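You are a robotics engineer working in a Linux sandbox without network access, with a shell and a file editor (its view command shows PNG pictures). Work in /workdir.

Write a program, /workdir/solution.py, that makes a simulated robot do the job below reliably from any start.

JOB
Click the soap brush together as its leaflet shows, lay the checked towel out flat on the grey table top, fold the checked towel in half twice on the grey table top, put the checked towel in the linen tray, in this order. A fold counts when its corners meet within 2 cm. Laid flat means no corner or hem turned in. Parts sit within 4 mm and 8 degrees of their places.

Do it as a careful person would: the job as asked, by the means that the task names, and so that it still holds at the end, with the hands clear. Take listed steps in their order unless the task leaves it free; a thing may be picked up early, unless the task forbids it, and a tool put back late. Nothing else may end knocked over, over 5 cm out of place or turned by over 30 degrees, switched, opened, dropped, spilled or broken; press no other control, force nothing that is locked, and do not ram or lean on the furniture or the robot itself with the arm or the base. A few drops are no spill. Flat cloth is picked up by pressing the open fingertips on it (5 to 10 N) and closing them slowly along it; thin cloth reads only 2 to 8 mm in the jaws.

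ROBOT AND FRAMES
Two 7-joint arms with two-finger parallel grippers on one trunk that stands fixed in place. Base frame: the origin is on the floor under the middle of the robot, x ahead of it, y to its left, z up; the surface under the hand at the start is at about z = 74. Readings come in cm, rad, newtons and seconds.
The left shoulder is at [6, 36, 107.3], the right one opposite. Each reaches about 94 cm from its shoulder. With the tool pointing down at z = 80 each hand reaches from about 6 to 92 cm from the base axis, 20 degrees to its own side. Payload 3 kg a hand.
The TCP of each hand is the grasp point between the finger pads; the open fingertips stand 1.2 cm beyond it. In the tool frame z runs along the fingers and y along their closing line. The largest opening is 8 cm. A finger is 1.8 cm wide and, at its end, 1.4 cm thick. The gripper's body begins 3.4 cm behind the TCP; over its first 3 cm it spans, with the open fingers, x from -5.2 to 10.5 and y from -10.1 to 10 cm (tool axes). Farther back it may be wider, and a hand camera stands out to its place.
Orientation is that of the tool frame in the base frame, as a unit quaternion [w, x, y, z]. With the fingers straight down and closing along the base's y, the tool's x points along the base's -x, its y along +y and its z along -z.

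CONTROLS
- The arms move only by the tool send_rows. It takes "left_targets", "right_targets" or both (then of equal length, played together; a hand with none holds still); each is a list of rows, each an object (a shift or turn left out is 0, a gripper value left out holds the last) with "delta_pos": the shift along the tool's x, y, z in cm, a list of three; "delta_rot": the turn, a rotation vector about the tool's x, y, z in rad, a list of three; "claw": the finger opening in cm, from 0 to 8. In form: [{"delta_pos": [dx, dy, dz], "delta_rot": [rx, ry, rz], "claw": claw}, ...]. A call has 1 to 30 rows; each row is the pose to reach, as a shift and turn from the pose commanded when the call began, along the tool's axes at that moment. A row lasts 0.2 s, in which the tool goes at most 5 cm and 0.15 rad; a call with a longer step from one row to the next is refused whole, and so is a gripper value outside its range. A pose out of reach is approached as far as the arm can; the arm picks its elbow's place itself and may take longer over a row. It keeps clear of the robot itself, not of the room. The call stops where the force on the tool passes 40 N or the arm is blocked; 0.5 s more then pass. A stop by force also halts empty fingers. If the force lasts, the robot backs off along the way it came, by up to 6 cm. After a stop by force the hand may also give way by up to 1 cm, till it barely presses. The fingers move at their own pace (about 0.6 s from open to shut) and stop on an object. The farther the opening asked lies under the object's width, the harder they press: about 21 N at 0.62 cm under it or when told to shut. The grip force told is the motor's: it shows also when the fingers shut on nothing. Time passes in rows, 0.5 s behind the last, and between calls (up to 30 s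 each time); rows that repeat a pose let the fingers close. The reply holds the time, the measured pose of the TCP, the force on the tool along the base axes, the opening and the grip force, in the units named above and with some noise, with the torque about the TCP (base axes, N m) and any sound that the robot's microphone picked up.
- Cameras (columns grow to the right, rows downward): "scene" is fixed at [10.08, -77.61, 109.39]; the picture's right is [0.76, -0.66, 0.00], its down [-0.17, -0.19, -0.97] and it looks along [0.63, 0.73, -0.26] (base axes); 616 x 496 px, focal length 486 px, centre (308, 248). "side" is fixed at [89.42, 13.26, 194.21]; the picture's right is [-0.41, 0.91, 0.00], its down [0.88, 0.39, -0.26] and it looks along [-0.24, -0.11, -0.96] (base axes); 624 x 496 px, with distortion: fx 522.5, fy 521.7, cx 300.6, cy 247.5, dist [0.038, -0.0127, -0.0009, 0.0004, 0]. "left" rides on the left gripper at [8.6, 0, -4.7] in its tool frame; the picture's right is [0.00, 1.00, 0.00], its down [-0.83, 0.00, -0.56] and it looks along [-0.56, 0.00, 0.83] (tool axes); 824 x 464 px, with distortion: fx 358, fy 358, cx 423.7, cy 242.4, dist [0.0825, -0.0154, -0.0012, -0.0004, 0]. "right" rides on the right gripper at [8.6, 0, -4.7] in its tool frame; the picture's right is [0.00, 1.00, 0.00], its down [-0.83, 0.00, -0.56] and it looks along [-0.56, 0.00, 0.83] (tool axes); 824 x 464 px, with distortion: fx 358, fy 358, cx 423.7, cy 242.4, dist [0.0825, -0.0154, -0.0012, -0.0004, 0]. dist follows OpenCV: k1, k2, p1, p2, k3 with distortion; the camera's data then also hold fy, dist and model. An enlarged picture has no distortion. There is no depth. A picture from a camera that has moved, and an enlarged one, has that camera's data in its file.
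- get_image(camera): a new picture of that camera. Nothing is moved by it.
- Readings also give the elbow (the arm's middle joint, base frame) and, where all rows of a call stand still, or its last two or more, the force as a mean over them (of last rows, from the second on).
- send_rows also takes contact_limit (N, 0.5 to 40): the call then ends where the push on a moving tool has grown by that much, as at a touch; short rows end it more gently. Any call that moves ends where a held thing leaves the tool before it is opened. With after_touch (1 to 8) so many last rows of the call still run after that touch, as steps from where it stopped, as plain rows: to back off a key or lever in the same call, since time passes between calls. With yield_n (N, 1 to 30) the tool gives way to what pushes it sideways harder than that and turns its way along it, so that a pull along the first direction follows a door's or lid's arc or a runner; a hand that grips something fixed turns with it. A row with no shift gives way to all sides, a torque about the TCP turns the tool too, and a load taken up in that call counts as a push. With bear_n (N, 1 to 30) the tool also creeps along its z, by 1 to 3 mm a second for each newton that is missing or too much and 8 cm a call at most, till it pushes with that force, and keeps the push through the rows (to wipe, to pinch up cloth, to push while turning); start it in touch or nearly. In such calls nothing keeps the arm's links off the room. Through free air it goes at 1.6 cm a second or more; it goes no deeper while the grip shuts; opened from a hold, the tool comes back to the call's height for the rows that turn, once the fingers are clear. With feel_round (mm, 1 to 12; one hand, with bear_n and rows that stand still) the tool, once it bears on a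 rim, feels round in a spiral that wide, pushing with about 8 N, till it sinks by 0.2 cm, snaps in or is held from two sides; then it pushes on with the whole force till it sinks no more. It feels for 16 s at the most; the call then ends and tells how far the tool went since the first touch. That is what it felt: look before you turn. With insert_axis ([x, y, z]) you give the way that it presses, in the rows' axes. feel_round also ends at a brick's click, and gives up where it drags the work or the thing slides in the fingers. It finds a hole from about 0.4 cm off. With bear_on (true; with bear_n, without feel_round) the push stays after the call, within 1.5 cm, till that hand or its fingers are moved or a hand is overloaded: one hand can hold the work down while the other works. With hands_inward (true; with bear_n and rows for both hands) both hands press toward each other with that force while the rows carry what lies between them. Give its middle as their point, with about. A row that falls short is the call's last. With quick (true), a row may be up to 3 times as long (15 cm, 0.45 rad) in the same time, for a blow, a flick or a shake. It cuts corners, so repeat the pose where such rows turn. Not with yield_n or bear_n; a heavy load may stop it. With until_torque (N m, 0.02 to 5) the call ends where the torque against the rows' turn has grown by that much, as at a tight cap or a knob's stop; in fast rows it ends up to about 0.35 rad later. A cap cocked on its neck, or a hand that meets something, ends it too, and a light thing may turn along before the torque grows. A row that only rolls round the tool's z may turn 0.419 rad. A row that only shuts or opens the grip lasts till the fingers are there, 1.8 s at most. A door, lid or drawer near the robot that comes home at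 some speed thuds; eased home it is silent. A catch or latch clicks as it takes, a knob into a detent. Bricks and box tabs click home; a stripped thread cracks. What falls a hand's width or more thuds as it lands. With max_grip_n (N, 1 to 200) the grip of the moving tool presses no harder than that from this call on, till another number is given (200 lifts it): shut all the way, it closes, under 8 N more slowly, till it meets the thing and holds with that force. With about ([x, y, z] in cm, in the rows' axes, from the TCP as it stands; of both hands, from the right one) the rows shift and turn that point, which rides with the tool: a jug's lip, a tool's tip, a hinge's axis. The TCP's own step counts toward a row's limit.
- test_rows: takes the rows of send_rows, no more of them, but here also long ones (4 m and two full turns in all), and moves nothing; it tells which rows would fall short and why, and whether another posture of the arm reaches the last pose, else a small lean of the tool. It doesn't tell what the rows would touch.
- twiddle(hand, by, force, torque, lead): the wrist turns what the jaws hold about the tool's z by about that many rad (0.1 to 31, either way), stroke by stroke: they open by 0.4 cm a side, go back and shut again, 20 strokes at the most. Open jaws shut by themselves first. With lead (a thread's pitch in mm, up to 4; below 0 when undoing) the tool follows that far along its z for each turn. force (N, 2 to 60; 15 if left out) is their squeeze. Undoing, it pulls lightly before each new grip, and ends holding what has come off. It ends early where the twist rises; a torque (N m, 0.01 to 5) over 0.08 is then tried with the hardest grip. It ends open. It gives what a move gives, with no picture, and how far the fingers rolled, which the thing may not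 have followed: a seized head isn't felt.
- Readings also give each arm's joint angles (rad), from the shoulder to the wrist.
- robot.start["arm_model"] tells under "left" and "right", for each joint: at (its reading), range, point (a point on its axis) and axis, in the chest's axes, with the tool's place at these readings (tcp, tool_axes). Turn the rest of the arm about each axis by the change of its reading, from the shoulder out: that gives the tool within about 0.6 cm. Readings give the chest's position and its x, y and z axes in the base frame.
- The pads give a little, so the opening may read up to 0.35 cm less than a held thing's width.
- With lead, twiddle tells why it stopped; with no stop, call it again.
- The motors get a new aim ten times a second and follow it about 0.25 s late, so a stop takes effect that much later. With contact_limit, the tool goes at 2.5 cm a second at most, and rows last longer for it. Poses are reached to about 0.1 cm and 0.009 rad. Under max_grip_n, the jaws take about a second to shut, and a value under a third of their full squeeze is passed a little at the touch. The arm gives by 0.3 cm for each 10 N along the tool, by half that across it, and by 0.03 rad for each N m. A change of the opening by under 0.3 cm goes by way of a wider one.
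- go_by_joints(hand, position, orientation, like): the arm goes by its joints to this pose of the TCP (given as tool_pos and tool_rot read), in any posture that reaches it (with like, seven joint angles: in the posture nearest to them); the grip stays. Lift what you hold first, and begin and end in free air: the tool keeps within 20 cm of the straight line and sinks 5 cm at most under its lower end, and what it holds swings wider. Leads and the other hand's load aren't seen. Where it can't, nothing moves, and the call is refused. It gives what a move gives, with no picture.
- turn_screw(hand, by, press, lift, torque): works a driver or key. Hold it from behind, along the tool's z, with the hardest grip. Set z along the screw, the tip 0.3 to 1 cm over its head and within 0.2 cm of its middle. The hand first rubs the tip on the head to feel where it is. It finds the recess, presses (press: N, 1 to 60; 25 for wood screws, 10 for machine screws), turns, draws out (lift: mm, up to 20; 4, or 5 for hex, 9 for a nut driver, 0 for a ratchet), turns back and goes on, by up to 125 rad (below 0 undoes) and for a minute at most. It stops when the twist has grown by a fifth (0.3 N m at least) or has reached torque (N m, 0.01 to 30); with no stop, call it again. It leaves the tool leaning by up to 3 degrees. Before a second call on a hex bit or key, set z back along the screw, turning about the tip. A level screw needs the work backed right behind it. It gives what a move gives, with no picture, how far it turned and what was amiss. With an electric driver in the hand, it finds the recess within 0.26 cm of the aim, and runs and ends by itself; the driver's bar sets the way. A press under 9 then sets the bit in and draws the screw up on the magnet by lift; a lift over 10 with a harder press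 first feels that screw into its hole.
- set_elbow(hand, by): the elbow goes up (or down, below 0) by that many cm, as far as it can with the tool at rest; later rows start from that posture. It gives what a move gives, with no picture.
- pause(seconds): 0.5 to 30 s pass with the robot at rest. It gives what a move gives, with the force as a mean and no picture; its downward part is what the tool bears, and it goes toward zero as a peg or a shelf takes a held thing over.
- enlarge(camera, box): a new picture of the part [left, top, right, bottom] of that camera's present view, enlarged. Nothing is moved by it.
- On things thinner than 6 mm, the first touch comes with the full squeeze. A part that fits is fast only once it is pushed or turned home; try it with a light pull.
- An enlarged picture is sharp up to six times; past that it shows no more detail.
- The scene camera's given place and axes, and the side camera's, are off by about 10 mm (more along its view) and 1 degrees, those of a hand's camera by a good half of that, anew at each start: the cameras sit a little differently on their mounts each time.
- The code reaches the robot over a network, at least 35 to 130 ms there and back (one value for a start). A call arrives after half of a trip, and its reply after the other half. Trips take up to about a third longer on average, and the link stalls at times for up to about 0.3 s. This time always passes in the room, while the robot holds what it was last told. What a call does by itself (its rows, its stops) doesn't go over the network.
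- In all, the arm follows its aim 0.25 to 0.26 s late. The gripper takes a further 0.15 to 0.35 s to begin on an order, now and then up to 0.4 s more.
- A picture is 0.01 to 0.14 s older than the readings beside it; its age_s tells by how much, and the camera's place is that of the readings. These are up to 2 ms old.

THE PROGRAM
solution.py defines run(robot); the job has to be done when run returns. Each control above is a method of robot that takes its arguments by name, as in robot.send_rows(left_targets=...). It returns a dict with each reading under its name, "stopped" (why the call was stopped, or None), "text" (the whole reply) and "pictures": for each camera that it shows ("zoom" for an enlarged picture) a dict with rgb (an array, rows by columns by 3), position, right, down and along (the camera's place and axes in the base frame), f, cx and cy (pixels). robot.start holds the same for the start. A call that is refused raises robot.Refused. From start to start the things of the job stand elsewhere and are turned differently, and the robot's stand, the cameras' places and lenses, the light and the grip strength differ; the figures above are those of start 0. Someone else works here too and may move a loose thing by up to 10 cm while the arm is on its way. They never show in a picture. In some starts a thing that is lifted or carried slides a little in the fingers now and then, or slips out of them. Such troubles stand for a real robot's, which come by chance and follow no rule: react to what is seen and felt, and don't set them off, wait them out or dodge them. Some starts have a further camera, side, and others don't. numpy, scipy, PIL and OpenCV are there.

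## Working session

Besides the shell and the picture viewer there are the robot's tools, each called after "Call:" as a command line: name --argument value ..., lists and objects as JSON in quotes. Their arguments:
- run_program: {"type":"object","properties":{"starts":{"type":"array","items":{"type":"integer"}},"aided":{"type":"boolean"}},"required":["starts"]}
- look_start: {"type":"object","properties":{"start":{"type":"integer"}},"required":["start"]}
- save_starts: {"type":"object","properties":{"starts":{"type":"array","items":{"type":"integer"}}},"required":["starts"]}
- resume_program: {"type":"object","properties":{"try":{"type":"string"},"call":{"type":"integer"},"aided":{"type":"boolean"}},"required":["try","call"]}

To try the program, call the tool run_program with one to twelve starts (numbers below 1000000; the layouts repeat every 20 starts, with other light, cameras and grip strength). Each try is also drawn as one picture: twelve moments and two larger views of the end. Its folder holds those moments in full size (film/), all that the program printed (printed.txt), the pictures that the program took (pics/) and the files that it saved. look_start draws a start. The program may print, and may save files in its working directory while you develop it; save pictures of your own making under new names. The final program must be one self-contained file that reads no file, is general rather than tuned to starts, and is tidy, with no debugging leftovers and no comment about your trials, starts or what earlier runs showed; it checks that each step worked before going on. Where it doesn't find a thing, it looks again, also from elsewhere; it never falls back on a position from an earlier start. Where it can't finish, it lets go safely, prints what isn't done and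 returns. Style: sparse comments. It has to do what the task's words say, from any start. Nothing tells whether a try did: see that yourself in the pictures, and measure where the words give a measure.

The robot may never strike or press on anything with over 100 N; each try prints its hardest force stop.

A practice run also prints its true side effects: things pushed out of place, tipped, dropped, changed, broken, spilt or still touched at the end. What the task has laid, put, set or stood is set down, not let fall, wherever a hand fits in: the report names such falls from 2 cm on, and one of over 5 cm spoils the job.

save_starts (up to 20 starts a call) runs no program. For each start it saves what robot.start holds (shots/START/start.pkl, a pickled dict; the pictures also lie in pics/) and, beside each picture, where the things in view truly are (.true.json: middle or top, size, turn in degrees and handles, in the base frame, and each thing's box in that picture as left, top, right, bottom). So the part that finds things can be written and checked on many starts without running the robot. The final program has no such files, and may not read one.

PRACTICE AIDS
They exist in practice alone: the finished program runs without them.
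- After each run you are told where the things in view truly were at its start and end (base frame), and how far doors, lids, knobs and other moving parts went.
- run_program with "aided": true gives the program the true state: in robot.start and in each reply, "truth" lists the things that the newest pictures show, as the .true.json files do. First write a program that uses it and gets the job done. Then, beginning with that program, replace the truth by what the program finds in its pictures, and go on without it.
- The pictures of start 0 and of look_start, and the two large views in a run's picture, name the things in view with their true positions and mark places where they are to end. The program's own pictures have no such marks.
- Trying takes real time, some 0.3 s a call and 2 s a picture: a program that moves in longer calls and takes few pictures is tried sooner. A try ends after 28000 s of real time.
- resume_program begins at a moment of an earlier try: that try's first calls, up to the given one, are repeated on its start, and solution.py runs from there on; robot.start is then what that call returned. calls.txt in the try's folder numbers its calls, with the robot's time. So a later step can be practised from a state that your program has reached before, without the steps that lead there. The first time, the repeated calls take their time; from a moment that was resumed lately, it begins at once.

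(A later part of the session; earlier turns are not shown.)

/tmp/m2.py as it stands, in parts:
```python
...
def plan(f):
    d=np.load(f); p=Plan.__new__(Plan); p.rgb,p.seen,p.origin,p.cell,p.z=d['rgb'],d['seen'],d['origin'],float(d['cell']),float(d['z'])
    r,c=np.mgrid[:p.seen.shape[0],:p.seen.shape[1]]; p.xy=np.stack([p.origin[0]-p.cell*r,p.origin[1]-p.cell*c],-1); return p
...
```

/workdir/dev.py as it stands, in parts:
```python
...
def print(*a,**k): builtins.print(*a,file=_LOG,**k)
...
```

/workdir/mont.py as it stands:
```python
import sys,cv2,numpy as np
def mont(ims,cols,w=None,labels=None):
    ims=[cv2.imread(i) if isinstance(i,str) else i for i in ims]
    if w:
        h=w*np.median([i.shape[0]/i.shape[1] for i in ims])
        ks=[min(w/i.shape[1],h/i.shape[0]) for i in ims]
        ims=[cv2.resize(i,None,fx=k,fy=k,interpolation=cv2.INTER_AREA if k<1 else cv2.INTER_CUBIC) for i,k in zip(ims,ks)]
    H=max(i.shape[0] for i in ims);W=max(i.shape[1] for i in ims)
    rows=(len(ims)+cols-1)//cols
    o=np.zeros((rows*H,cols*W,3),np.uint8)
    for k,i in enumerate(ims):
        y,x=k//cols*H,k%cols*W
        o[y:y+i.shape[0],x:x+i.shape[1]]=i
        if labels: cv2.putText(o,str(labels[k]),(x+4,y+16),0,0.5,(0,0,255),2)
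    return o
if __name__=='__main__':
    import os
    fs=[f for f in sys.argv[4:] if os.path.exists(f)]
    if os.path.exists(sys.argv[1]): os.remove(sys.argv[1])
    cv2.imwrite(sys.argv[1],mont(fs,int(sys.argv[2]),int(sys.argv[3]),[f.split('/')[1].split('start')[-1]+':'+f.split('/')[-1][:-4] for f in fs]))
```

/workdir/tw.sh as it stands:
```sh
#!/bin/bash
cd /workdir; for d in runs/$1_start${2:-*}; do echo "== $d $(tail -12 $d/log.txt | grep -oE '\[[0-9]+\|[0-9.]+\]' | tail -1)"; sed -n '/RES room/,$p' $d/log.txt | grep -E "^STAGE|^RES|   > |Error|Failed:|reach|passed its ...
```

```bash
cd /workdir && cat pl.sh last.sh jt.py; python3 seq.py 158; for s in 112 113 114 115 116 117 118 119; do python3 -c "
import pickle; d=pickle.load(open('cache/site$s.pkl','rb')); print($s, round(d['front'],1))"; grep 'RES room' runs/158_start$s/log.txt; done
```

```text
#!/bin/bash
# pl.sh RUN cols width start:call,call ...
cd /workdir; r=$1; c=$2; w=$3; shift 3; fs=""; for a in "$@"; do for k in $(echo ${a#*:} | tr ',' ' '); do fs="$fs $(ls runs/${r}_start${a%:*}/d/$(printf %03d $((10#$k)))_*plan.jpg)"; done; done; python3 mont.py v/a.jpg $c $w $fs
#!/bin/bash
# last.sh N cols w : brief logs + pictures of the last N tries
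cd /workdir; fs=""; for d in $(ls -d runs/* | tail -$1); do echo "== $d"; grep -E "^STAGE|^RES|   > |Error|Lost|Missed|Failed|reach|passed its|other arm|line [0-9]|VARIANT" $d/log.txt | cut -c1-230; fs="$fs $(ls $d/d/*sidepic*.png $d/d/*plan.jpg 2>/dev/null | sort | tail -${P:-99})"; done; python3 mont.py v/a.jpg ${2:-4} ${3:-400} $fs; date
import json,glob,sys
for f in sorted(glob.glob(f'/workdir/runs/{sys.argv[1]}*/d/*.json'))[slice(*map(int,sys.argv[2:])) if sys.argv[2:] else slice(None)]:
    d=json.load(open(f))['last']; print(f.split('/')[-1][:14],*(str([round(v) for v in d[h+'_tool_pos']])+str([round(v,1) for v in d[h+'_joint angles']]) for h in('left','right')))
== 158_start112 1249 | @110 a.22 b4.5 ; U@182 o.39 ; !the pinch did not take@196 o.38 ; !the pinch did not take@207 o.37 ; U+!these are not neighbou@289 a.22 b2.2 ; U@358 S0 a1.00 b0.4 d-0.1
== 158_start113 1257 | @120 o.24 ; U+!no corner could be tak@156 o.29 ; U+!no corner could be tak@190 o.42 ; U+!no corner could be tak@207 o.34 ; U+!no corner could be tak@241 o.34 ; U@378 S0 a1.00 b0.5 d1.2
== 158_start114 1116 | @111 o.21 ; U@179 S0 a.99 b0.5 d0.3 ; @190 S1 ; @218 sp2.3 ; U+!the hand fell short of@276 o.35 ; !the pinch did not take@287 o.34 ; !the pinch did not take@298 o.34 ; U+!no corner could be tak@346 o.44
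== 158_start115 1103 | @125 o.24 ; U+!the hand fell short of@162 o.28 ; U+!no corner could be tak@179 o.27 ; U+!the towel slipped out@198 a.15 b3.9 ; U+!no corner could be tak@250 o.28 ; U+!no corner could be tak@303 o.34 ; U+!no corner could be tak@337 o.31
== 158_start116 1339 | @111 a.22 b4.1 ; U@181 a.91 b0.7 d8.7 ; U+!the hand fell short of@207 o.33 ; U+!no corner could be tak@226 a.31 b4.3 ; U+!the hand fell short of@264 o.38 ; U+!no corner could be tak@301 o.38 ; U@389 a.93 b1.2 d2.8
== 158_start117 1257 | !the head slipped out@130 o.2 ; U+!the hand fell short of@167 o.3 ; U+!the hand fell short of@219 o.32 ; U+!no corner could be tak@253 o.35 ; U+!no corner could be tak@288 o.3 ; U+!no corner could be tak@306 o.29 ; U@378 o.49
== 158_start118 1350 | @125 o.22 ; U+!no corner could be tak@159 o.36 ; U+!no corner could be tak@176 a.33 b4.1 ; U+!the hand fell short of@211 o.35 ; U+!no corner could be tak@301 o.37 ; U@400 a1.00 b1.0 d1.2
== 158_start119 1306 | @112 o.24 ; U+!no corner could be tak@131 o.26 ; U+!no corner could be tak@148 o.32 ; U@217 S0 a1.01 b0.4 d0.2 ; @228 S1 ; @255 sp3.9 ; U+!the hand fell short of@361 a.27 b2.4
112 32.1
RES room [51. -1.]
113 42.2
RES room [61. -4.]
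114 37.0
RES room [56. -3.]
115 42.1
RES room [61. -2.]
116 47.2
RES room [66.  9.]
117 46.9
RES room [65. -2.]
118 42.0
RES room [ 61. -12.]
119 52.2
RES room [71. -1.]
```

```bash
cd /workdir && cat > nc.py <<'E'
import sys,glob,re,os
# plan pictures before each LOST with given text
fs=[]
for d in sorted(glob.glob(f'runs/{sys.argv[1]}_start*')):
    n=0
    for l in open(d+'/log.txt'):
        m=re.match(r'(\d+) \[',l)
        if m: n=int(m[1])
        if sys.argv[2] in l:
            c=[f for f in sorted(glob.glob(d+'/d/*plan.jpg')) if int(os.path.basename(f).split('_')[0])<=n+1]
            fs.append(c[-1])
print(len(fs)); os.system(f'python3 mont.py v/a.jpg {sys.argv[3]} {sys.argv[4]} '+' '.join(fs[slice(*map(int,sys.argv[5:])) if sys.argv[5:] else slice(None)]))
E
python3 nc.py 158 "no corner could" 4 450; cat mont.py
```

```text
19
import sys,cv2,numpy as np
def mont(ims,cols,w=None,labels=None):
    ims=[cv2.imread(i) if isinstance(i,str) else i for i in ims]
    if w:
        h=w*np.median([i.shape[0]/i.shape[1] for i in ims])
        ks=[min(w/i.shape[1],h/i.shape[0]) for i in ims]
        ims=[cv2.resize(i,None,fx=k,fy=k,interpolation=cv2.INTER_AREA if k<1 else cv2.INTER_CUBIC) for i,k in zip(ims,ks)]
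    H=max(i.shape[0] for i in ims);W=max(i.shape[1] for i in ims)
    rows=(len(ims)+cols-1)//cols
    o=np.zeros((rows*H,cols*W,3),np.uint8)
    for k,i in enumerate(ims):
        y,x=k//cols*H,k%cols*W
        o[y:y+i.shape[0],x:x+i.shape[1]]=i
        if labels: cv2.putText(o,str(labels[k]),(x+4,y+16),0,0.5,(0,0,255),2)
    return o
if __name__=='__main__':
    import os
    fs=[f for f in sys.argv[4:] if os.path.exists(f)]
    if os.path.exists(sys.argv[1]): os.remove(sys.argv[1])
    cv2.imwrite(sys.argv[1],mont(fs,int(sys.argv[2]),int(sys.argv[3]),[f.split('/')[1].split('start')[-1]+':'+f.split('/')[-1][:-4] for f in fs]))
```

View /workdir/v/a.jpg

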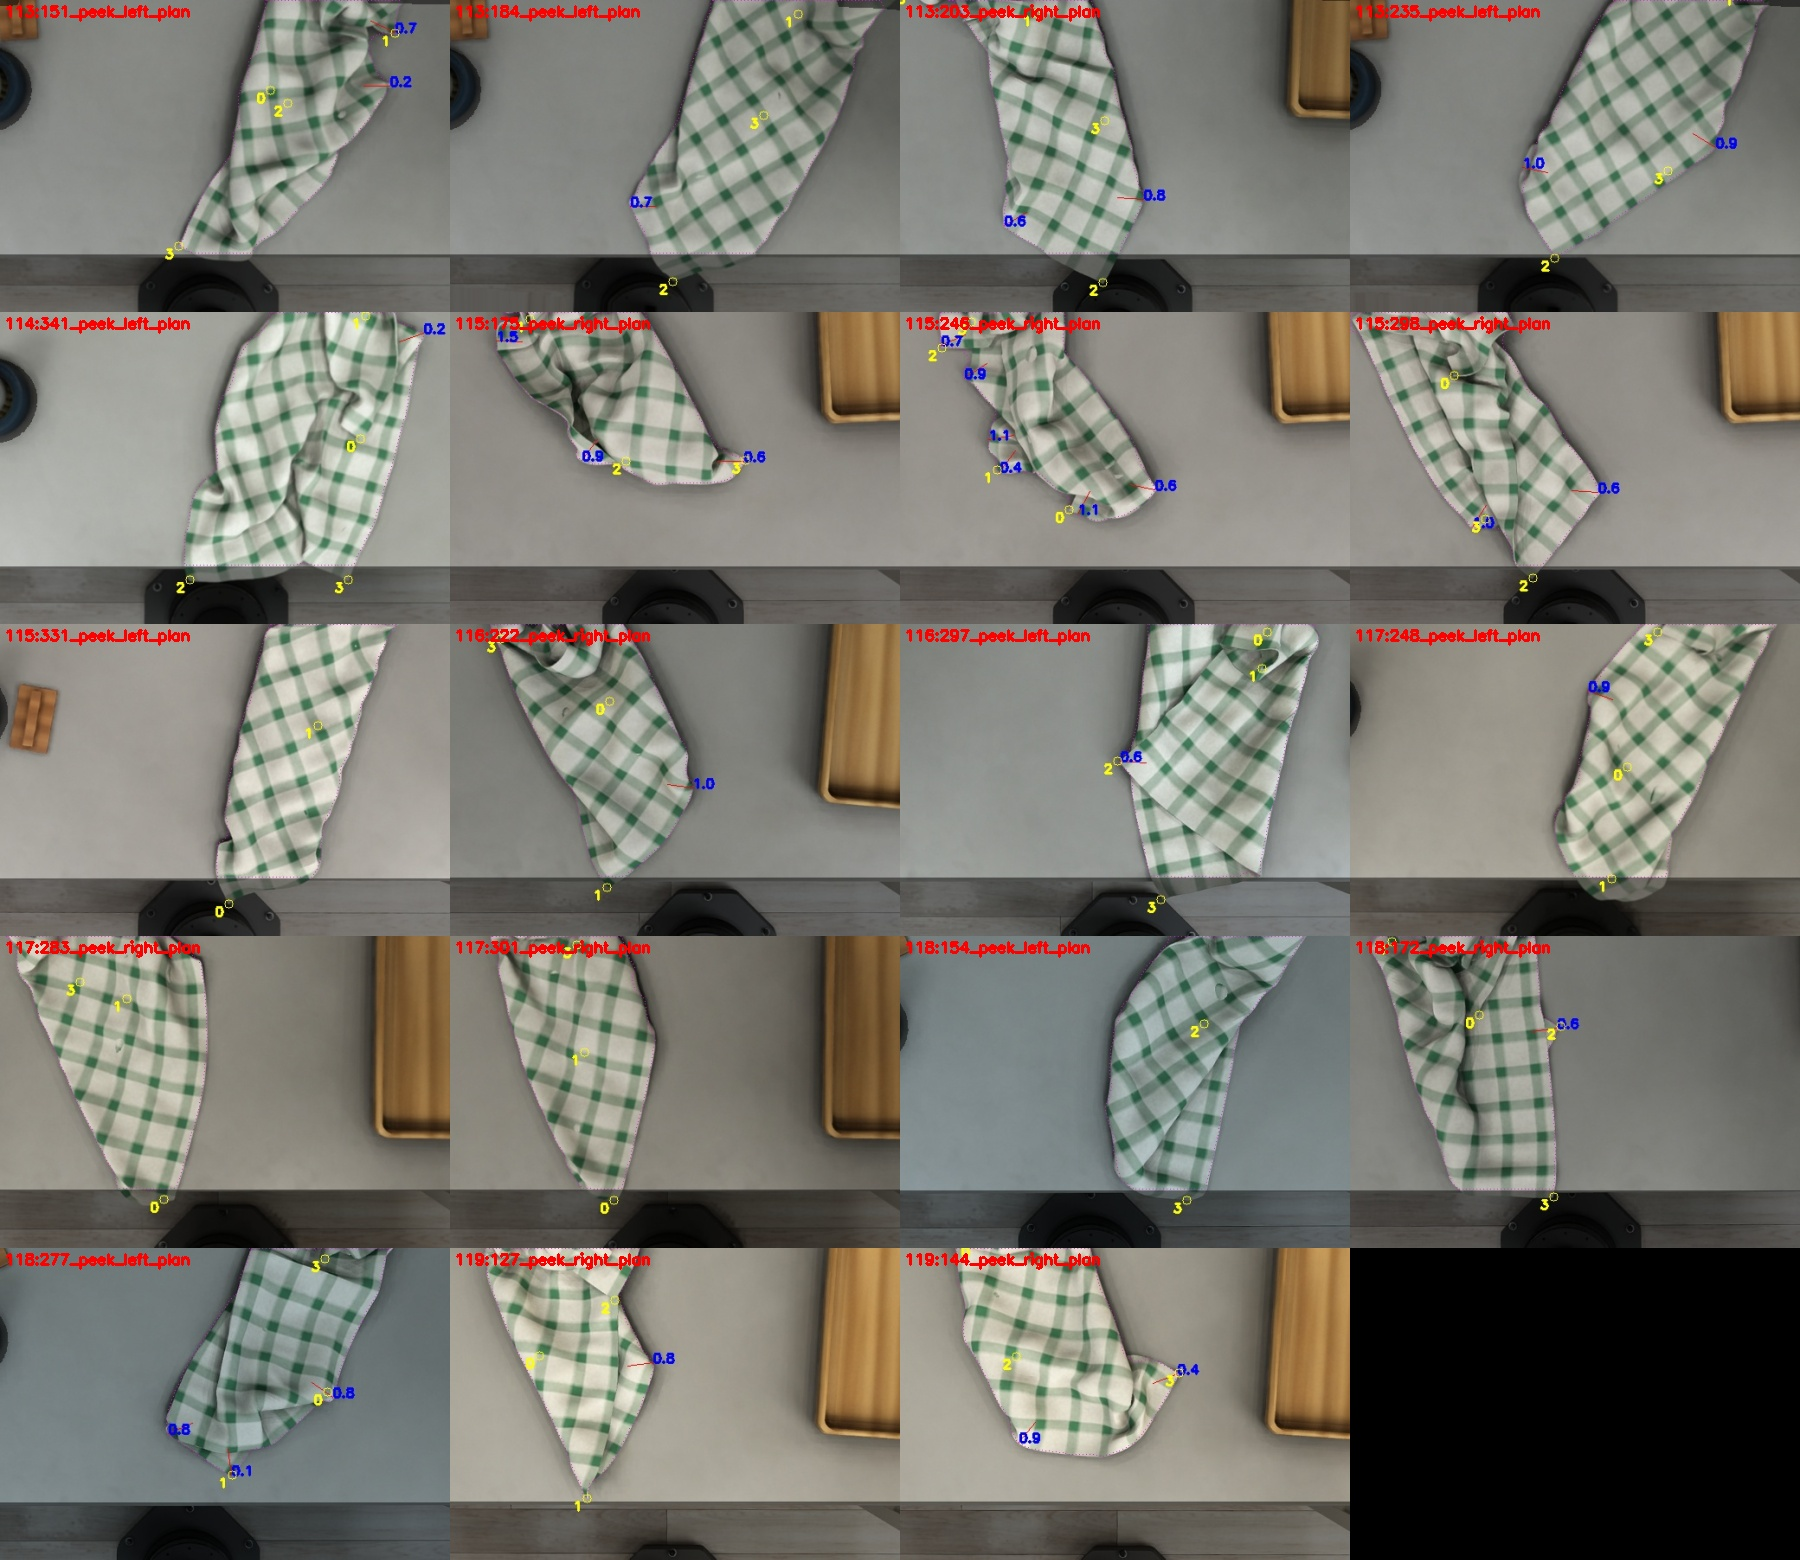

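```bash
cd /workdir && sed -n '/^147 /,/^158 /p' runs/158_start115/log.txt | grep -v truth | cut -c1-330; sed -n '/^209 /,/^214 /p' runs/158_start117/log.txt | grep -v truth | cut -c1-330; python3 - <<'E'
import json,glob
for r,ks in (('115',(152,155,331)),('117',(160,212)),('113',(184,235))):
  for k in ks:
    for f in glob.glob(f'runs/158_start{r}/d/{k}_*.json'):
        d=json.load(open(f))['last']; print(f[5:],*(str([round(v) for v in d[h+'_tool_pos']])+str([round(v) for v in d[h+'_elbow']])+str([round(v,1) for v in d[h+'_joint angles']]) for h in('left','right')))
E
grep -h -B2 "fell short of its aim" runs/158_start*/log.txt | grep -v truth | grep -v LOST| cut -c1-250
```

```text
147 [287|225.0] take_jutting<take_flat r:[40.8,-6.6,76.1] w1.66 g0 F[0,1,0]
148 [289|225.8] take_jutting<take_flat r:[40.7,-6.6,76.0] w0.2 g28 F[0,0,-1]
149 [291|226.9] take_hold<take_jutting r:[40.8,-6.6,76.8] w0.2 g17 F[0,0,-1]
   > pinched r 0.2
150 [305|231.6] trail<unravel l:[53.9,44.3,104.0] w7.95 g0 F[0,0,0] r:[49.6,8.5,134.1] w0.2 g17 F[1,1,0]
   > hang r 55.45
152 [317|236.3] trail<unravel r:[75.0,-7.5,104.9] w0.2 g16 F[0,0,-1]
153 [319|237.3] trail<unravel r:[71.6,-6.3,97.4] w0.2 g17 F[0,0,0]
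154 [325|241.1] peek<take_corner l:[58.1,15.0,107.1] w7.95 g0 F[0,0,0] left hand out of reach, approached as far as the arm can: row 16 (row 16: the arm would meet the other arm; sh
     sheet mid [59.28  0.62] L[34.11 34.72] W[17.01 15.96] rag 5.8 blunt [8.4 3.  8.2 0.2] area 425
   > corner [-2.  3.] -0.4 0.39
156 [329|242.7] touch<drag l:[57.9,14.8,106.5] w5.95 g0 F[1,0,0] left hand out of reach, approached as far as the arm can: row 1 (row 1: the arm would meet the other arm; shor
   > LOST the hand fell short of its aim
157 [338|247.4] let_go<stow l:[51.6,54.7,112.0] w0.61 g0 F[1,0,0] r:[59.2,-7.3,78.9] w0.2 g16 F[0,0,0]
158 [341|248.8] release<let_go l:[51.6,54.7,112.0] w4.97 g0 F[-1,0,0] r:[59.1,-7.3,78.8] w4.98 g0 F[0,-1,-1]
209 [521|377.2] trail<unravel l:[79.5,4.0,101.7] w0.17 g16 F[1,0,-1]
210 [524|379.0] trail<unravel l:[76.3,2.2,94.7] w0.17 g16 F[1,-1,0]
211 [532|383.4] peek<take_corner r:[63.0,-18.7,107.1] w7.99 g0 F[0,0,0] right hand out of reach, approached as far as the arm can: row 15 (row 15: the arm would meet the other arm; s
     sheet mid [63.37 -2.24] L[33.2  36.25] W[21.   20.74] rag 9.2 blunt [0.2 9.8 7.9 2.5] area 458
   > corner [ 7. -4.] 1.2 0.63
213 [536|385.6] touch<drag r:[63.0,-18.5,106.5] w1.75 g0 F[1,-1,1] right hand out of reach, approached as far as the arm can: row 1 (row 1: the arm would meet the other arm; sho
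   > LOST the hand fell short of its aim
214 [547|390.6] let_go<stow l:[63.4,4.2,78.3] w0.17 g15 F[0,0,0] r:[51.8,-58.0,112.2] w0.62 g0 F[0,0,1]
158_start115/d/155_peek_left.json [58, 15, 107][22, 30, 135][0.3, 0.3, -0.0, 1.6, 0.2, 1.6, 0.3] [72, -6, 97][27, -20, 127][0.8, 0.7, -0.5, 1.4, 0.3, 1.1, -2.5]
158_start115/d/331_peek_left.json [58, 16, 107][23, 30, 135][0.4, 0.3, -0.1, 1.6, 0.2, 1.6, 0.2] [71, -6, 97][26, -19, 127][0.9, 0.7, -0.6, 1.4, 0.4, 1.1, -2.6]
158_start117/d/160_peek_left.json [63, 14, 107][27, 29, 131][0.3, 0.5, -0.0, 1.3, 0.1, 1.7, 0.3] [76, -6, 98][31, -22, 123][0.6, 0.8, -0.4, 1.1, 0.3, 1.2, -2.5]
158_start117/d/212_peek_right.json [76, 2, 95][31, 19, 119][0.7, 1.0, -0.5, 1.0, 0.4, 1.3, -2.5] [63, -19, 107][26, -32, 132][0.1, 0.4, 0.2, 1.4, 0.1, 1.7, 0.3]
158_start113/d/184_peek_left.json [58, 13, 107][22, 29, 134][0.5, 0.3, -0.2, 1.6, 0.2, 1.6, 0.2] [72, -9, 97][26, -19, 127][0.9, 0.7, -0.7, 1.5, 0.5, 1.1, -2.6]
158_start113/d/235_peek_left.json [58, 13, 107][22, 28, 134][0.6, 0.3, -0.3, 1.6, 0.3, 1.6, 0.2] [72, -9, 98][26, -21, 128][0.8, 0.7, -0.6, 1.4, 0.4, 1.1, -2.6]
   > corner [ 3. 14.] -1.3 0.84
271 [896|546.9] touch<drag r:[52.8,-16.7,105.7] w5.5 g0 F[0,0,-1] right hand out of reach, approached as far as the arm can: row 1 (row 1: the arm would meet the other arm; sho
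--
   > corner [-2.  3.] -0.4 0.39
156 [329|242.7] touch<drag l:[57.9,14.8,106.5] w5.95 g0 F[1,0,0] left hand out of reach, approached as far as the arm can: row 1 (row 1: the arm would meet the other arm; shor
--
   > corner [ 7. -0.] 0.3 0.32
200 [552|361.6] touch<drag r:[63.2,-7.4,107.0] w5.97 g0 F[0,1,0] right hand out of reach, approached as far as the arm can: row 1 (row 1: the arm would meet the other arm; sho
--
   > corner [-2.  6.] -0.9 0.28
255 [761|497.7] touch<drag l:[63.3,18.0,107.0] w5.44 g0 F[1,0,0] left hand out of reach, approached as far as the arm can: row 1 (row 1: the arm would meet the other arm; shor
--
   > corner [-2.  4.] -0.7 0.32
161 [318|251.1] touch<drag l:[63.0,14.1,106.6] w5.19 g0 F[0,0,0] left hand out of reach, approached as far as the arm can: row 1 (row 1: the arm would meet the other arm; shor
--
   > corner [ 7. -4.] 1.2 0.63
213 [536|385.6] touch<drag r:[63.0,-18.5,106.5] w1.75 g0 F[1,-1,1] right hand out of reach, approached as far as the arm can: row 1 (row 1: the arm would meet the other arm; sho
--
   > corner [-4. -3.] 0.1 0.14
205 [517|371.8] touch<drag l:[58.4,5.7,106.6] w4.88 g0 F[1,0,-1] left hand out of reach, approached as far as the arm can: row 1 (row 1: the arm would meet the other arm; shor
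--
   > corner [ -4. -12.] 0.4 0.29
355 [1278|765.3] touch<drag l:[66.3,14.2,106.6] w6.02 g0 F[0,0,0] left hand out of reach, approached as far as the arm can: row 1 (row 1: the arm would meet the other arm; shor
```

```bash
cd /workdir && for s in 112 114 116 118 119; do ./tw.sh 158 $s | sed -E 's/[0-9]+ unwind;//g; s/;+/;/g'; done
```

```text
== runs/158_start112 
RES room [51 -1];
 S -1 @110 mid[ 1 -12] L[23.4 22.2] W[15.7 17.8] r3.1 b4.5 a0.225 open 0.22;l 0.43;hang l 36.1;c[ 8 -2] -0.0 0.2;r 0.18;hang r 53.95;c[-0 -4] -0.5 0.33;l 0.18;span 56.92;weave -22.0 9.0;c[12 1] 0.1 0.12;r 0.2;span 45.39;
 S -1 @182 open 0.39;l 0.0;LOST the pinch did not take the cloth as it should;
 S -1 @196 open 0.38;l 0.0;LOST the pinch did not take the cloth as it should;
 S -1 @207 open 0.37;l 0.25;hang l 50.35;c[ 7 -4] 1.1 0.22;r 0.18;hang r 55.45;c[ -3 -16] 0.9 0.62;l 0.36;span 49.61;weave -5.0 42.0;c[12 7] -0.2 0.23;l 0.0;c[-2 11] -0.4 0.68;l 0.29;span 47.83;LOST these are not neighbouring corners;
 S -1 @289 mid[-0 1] L[37.4 37.1] W[9.1 8.9] r1.7 b2.2 a0.221 open 0.21;l 0.5;hang l 45.1;c[-1 -2] 0.5 0.22;r 0.18;hang r 55.45;c[1 7] -1.0 0.47;l 0.28;span 55.47;weave 1.0 25.0;c[4 3] -0.2 0.16;l 0.2;span 45.33;
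 S 0 @358 mid[-1 0] L[47.3 47.1] W[33.2 33.2] r0.5 b0.4 a1.006 open 0.99 dg -0.2/-0.1;<run_path>.Failed: time is up;
== runs/158_start114 
RES room [56 -3];
 S -1 @111 open 0.21;l 0.36;hang l 40.6;c[1 2] 0.7 0.35;r 0.19;hang r 55.45;c[1 4] -0.5 0.08;l 0.19;span 56.81;weave -25.0 7.0;c[2 3] 0.1 0.16;r 0.18;span 43.77;
 S 0 @179 mid[-1 -1] L[47.3 46.1] W[32.9 33.5] r0.9 b0.5 a0.992 open 0.98 dg 0.3/-0.3;l 0.25 r 0.23;
 S 1 @190 mid[-9 0] L[47.4 46.8] W[16.9 17.1] r1.0 b0.5 a0.512 open 0.5 PAIRS L23 [ 0.1 -0.2] [-0.4 -0.2];JUT 1.6;jut 1.36 0.24;OFF -0.3;l 0.28;r 0.41;
 S -1 @218 mid[-4 2] L[24.2 23.6] W[18.1 16.9] r0.8 b1.2 a0.269 open 0.26 SPREAD 2.3 x[-0.2 -0.1 1.1 -0.7] y[-0.2 -0.3 1 -0.4];l 0.37;hang l 26.2;c[10 3] 0.9 0.13;r 1.15;hang r 39.4;c[-4 -8] -0.6 0.24;l 0.2;hang l 55.45;c[ 3 14] -1.3 0.84;271 touch<drag other arm;LOST the hand fell short of its aim;272 let_go<stow other arm;
 S -1 @276 open 0.35;l 0.0;LOST the pinch did not take the cloth as it should;
 S -1 @287 open 0.34;l 0.01;LOST the pinch did not take the cloth as it should;
 S -1 @298 open 0.34;l 0.21;hang l 42.1;c[ 4 -5] 0.7 1.12;r 0.19;hang r 55.45;c[ 1 -11] 0.3 0.37;l 0.03;c[ 22 -23] 1.9 0.17;LOST no corner could be taken;
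 S -1 @346 open 0.44;<run_path>.Failed: time is up;
== runs/158_start116 
RES room [66 9];
 S -1 @111 mid[ 2 -11] L[20.8 20.9] W[18.1 18.5] r3.1 b4.1 a0.221 open 0.21;l 0.45;hang l 38.2;c[ 5 -0] 0.6 0.21;r 0.22;hang r 55.45;c[4 1] 0.2 0.22;l 0.18;span 56.83;weave -31.0 6.0;c[1 3] 0.1 0.17;r 0.18;span 42.67;
 S -1 @181 mid[-1 -1] L[42.3 44 ] W[32.8 33.4] r1.4 b0.7 a0.918 open 0.9 dg 8.7/3.4;l 0.21;hang l 54.1;197 peek<take_corner out of reach;c[ 7 -0] 0.3 0.32;200 touch<drag other arm;LOST the hand fell short of its aim;201 let_go<stow out of reach;203 stand_over<find out of reach;
 S -1 @207 open 0.33;l 0.21;hang l 47.95;c[ 5 -2] 1.4 0.98;LOST no corner could be taken;
 S -1 @226 mid[ 1 -1] L[38.7 36.4] W[14.8 14.3] r3.4 b4.3 a0.316 open 0.31;l 0.36;hang l 34.45;c[-1 6] 0.3 0.1;r 0.18;hang r 55.45;c[-2 6] -0.9 0.28;255 touch<drag other arm;LOST the hand fell short of its aim;256 let_go<stow other arm;
 S -1 @264 open 0.38;l 0.26;hang l 51.1;c[ 6 -6] 0.3 1.14;r 0.29;hang r 51.1;c[8 1] -1.6 0.62;LOST no corner could be taken;
 S -1 @301 open 0.38;r 0.49;hang r 28.75;c[11 3] -1.3 0.31;l 0.32;hang l 46.15;c[-3 4] -0.1 0.12;r 0.18;hang r 55.45;c[-1 1] -1.0 0.14;l 0.21;span 56.95;weave -32.0 18.0;c[ 5 -0] 0.2 0.72;r 0.2;span 44.05;
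 S -1 @389 mid[-0 -1] L[46.9 44.3] W[30.7 33.6] r1.6 b1.2 a0.930 open 0.91 dg 0.5/2.8;<run_path>.Failed: time is up;
== runs/158_start118 
RES room [ 61 -12];
 S -1 @125 open 0.22;l 0.26;hang l 42.7;c[-3 6] 0.2 0.16;r 0.2;hang r 55.45;corner None None None;LOST no corner could be taken;
 S -1 @159 open 0.36;l 1.12;hang l 47.2;c[13 2] 1.7 0.56;LOST no corner could be taken;
 S -1 @176 mid[-2 11] L[34.7 35.1] W[18 18.9] r3.4 b4.1 a0.339 open 0.33;l 0.36;hang l 48.25;c[-3 3] 0.1 0.25;r 0.18;hang r 55.45;203 peek<take_corner other arm;c[-4 -3] 0.1 0.14;205 touch<drag other arm;LOST the hand fell short of its aim;206 let_go<stow other arm;
 S -1 @211 open 0.35;l 0.39;hang l 41.95;c[7 0] 0.4 0.64;r 0.25;hang r 55.45;c[5 7] -1.0 0.91;l 0.33;hang l 50.5;c[ 3 -1] 0.3 0.78;r 0.16;hang r 55.45;c[-2 -1] 0.1 0.11;l 0.19;hang l 52.45;c[14 1] 1.7 0.96;LOST no corner could be taken;
 S -1 @301 open 0.37;r 0.29;hang r 43.6;c[ 0 -6] -0.3 0.71;l 0.39;hang l 55.45;c[-0 1] 0.4 0.12;r 0.2;hang r 55.45;c[1 7] -1.0 0.75;l 0.0;c[-0 6] -0.9 0.61;l 0.3;span 56.77;weave 7.0 24.0;c[2 1] -0.2 0.09;l 0.17;span 45.28;
 S -1 @400 mid[-0 0] L[47.2 46.9] W[33.3 33 ] r0.7 b1.0 a1.002 open 0.98 dg -0.3/1.2;<run_path>.Failed: time is up;
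== runs/158_start119 
RES room [71 -1];
 S -1 @112 open 0.24;l 0.22;hang l 47.5;c[11 3] 1.7 0.84;LOST no corner could be taken;
 S -1 @131 open 0.26;l 0.61;hang l 37.75;c[ 9 -6] 1.9 0.35;LOST no corner could be taken;
 S -1 @148 open 0.32;l 0.28;hang l 41.05;c[-4 -2] 0.2 0.44;r 0.19;hang r 55.45;c[-4 1] 0.1 0.15;l 0.22;span 56.84;weave 38.0 28.0;c[3 1] -0.2 0.3;l 0.18;span 45.43;
 S 0 @217 mid[-1 0] L[47.2 47.2] W[33.3 33.3] r0.5 b0.4 a1.012 open 0.98 dg -0.9/0.2;l 0.26 r 0.27;
 S 1 @228 mid[-9 0] L[47.6 47.2] W[17 17] r0.9 b0.5 a0.515 open 0.5 PAIRS L23 [-0.1 0.5] [-0.3 0.4];JUT 1.6;jut 1.52 0.21;OFF -0.3;l 0.26;r 0.45;
 S -1 @255 mid[-5 1] L[24.1 23.8] W[17.1 16.8] r1.1 b1.3 a0.260 open 0.25 SPREAD 3.9 x[ 0.2 1.7 -0.2 -1.6] y[ 0.5 0.6 0.3 -1.5];l 0.22;hang l 32.35;c[2 6] 0.7 0.32;r 0.27;hang r 50.05;c[-1 -6] 0.2 0.64;l 0.3;hang l 44.35;c[ 2 -8] 1.3 0.12;r 0.25;hang r 48.25;c[-4 -7] -0.0 0.56;l 0.24;hang l 49.45;c[ 1 -5] 1.0 0.2;r 0.41;hang r 48.1;c[ -4 -12] 0.4 0.29;355 touch<drag other arm;LOST the hand fell short of its aim;
 S -1 @361 mid[-4 1] L[25.4 25.1] W[17.5 18.1] r2.0 b2.4 a0.278 open 0.28 PAIRS L01 [-3.2 -1.4] [1.1 0.5];<run_path>.Failed: time is up;
```

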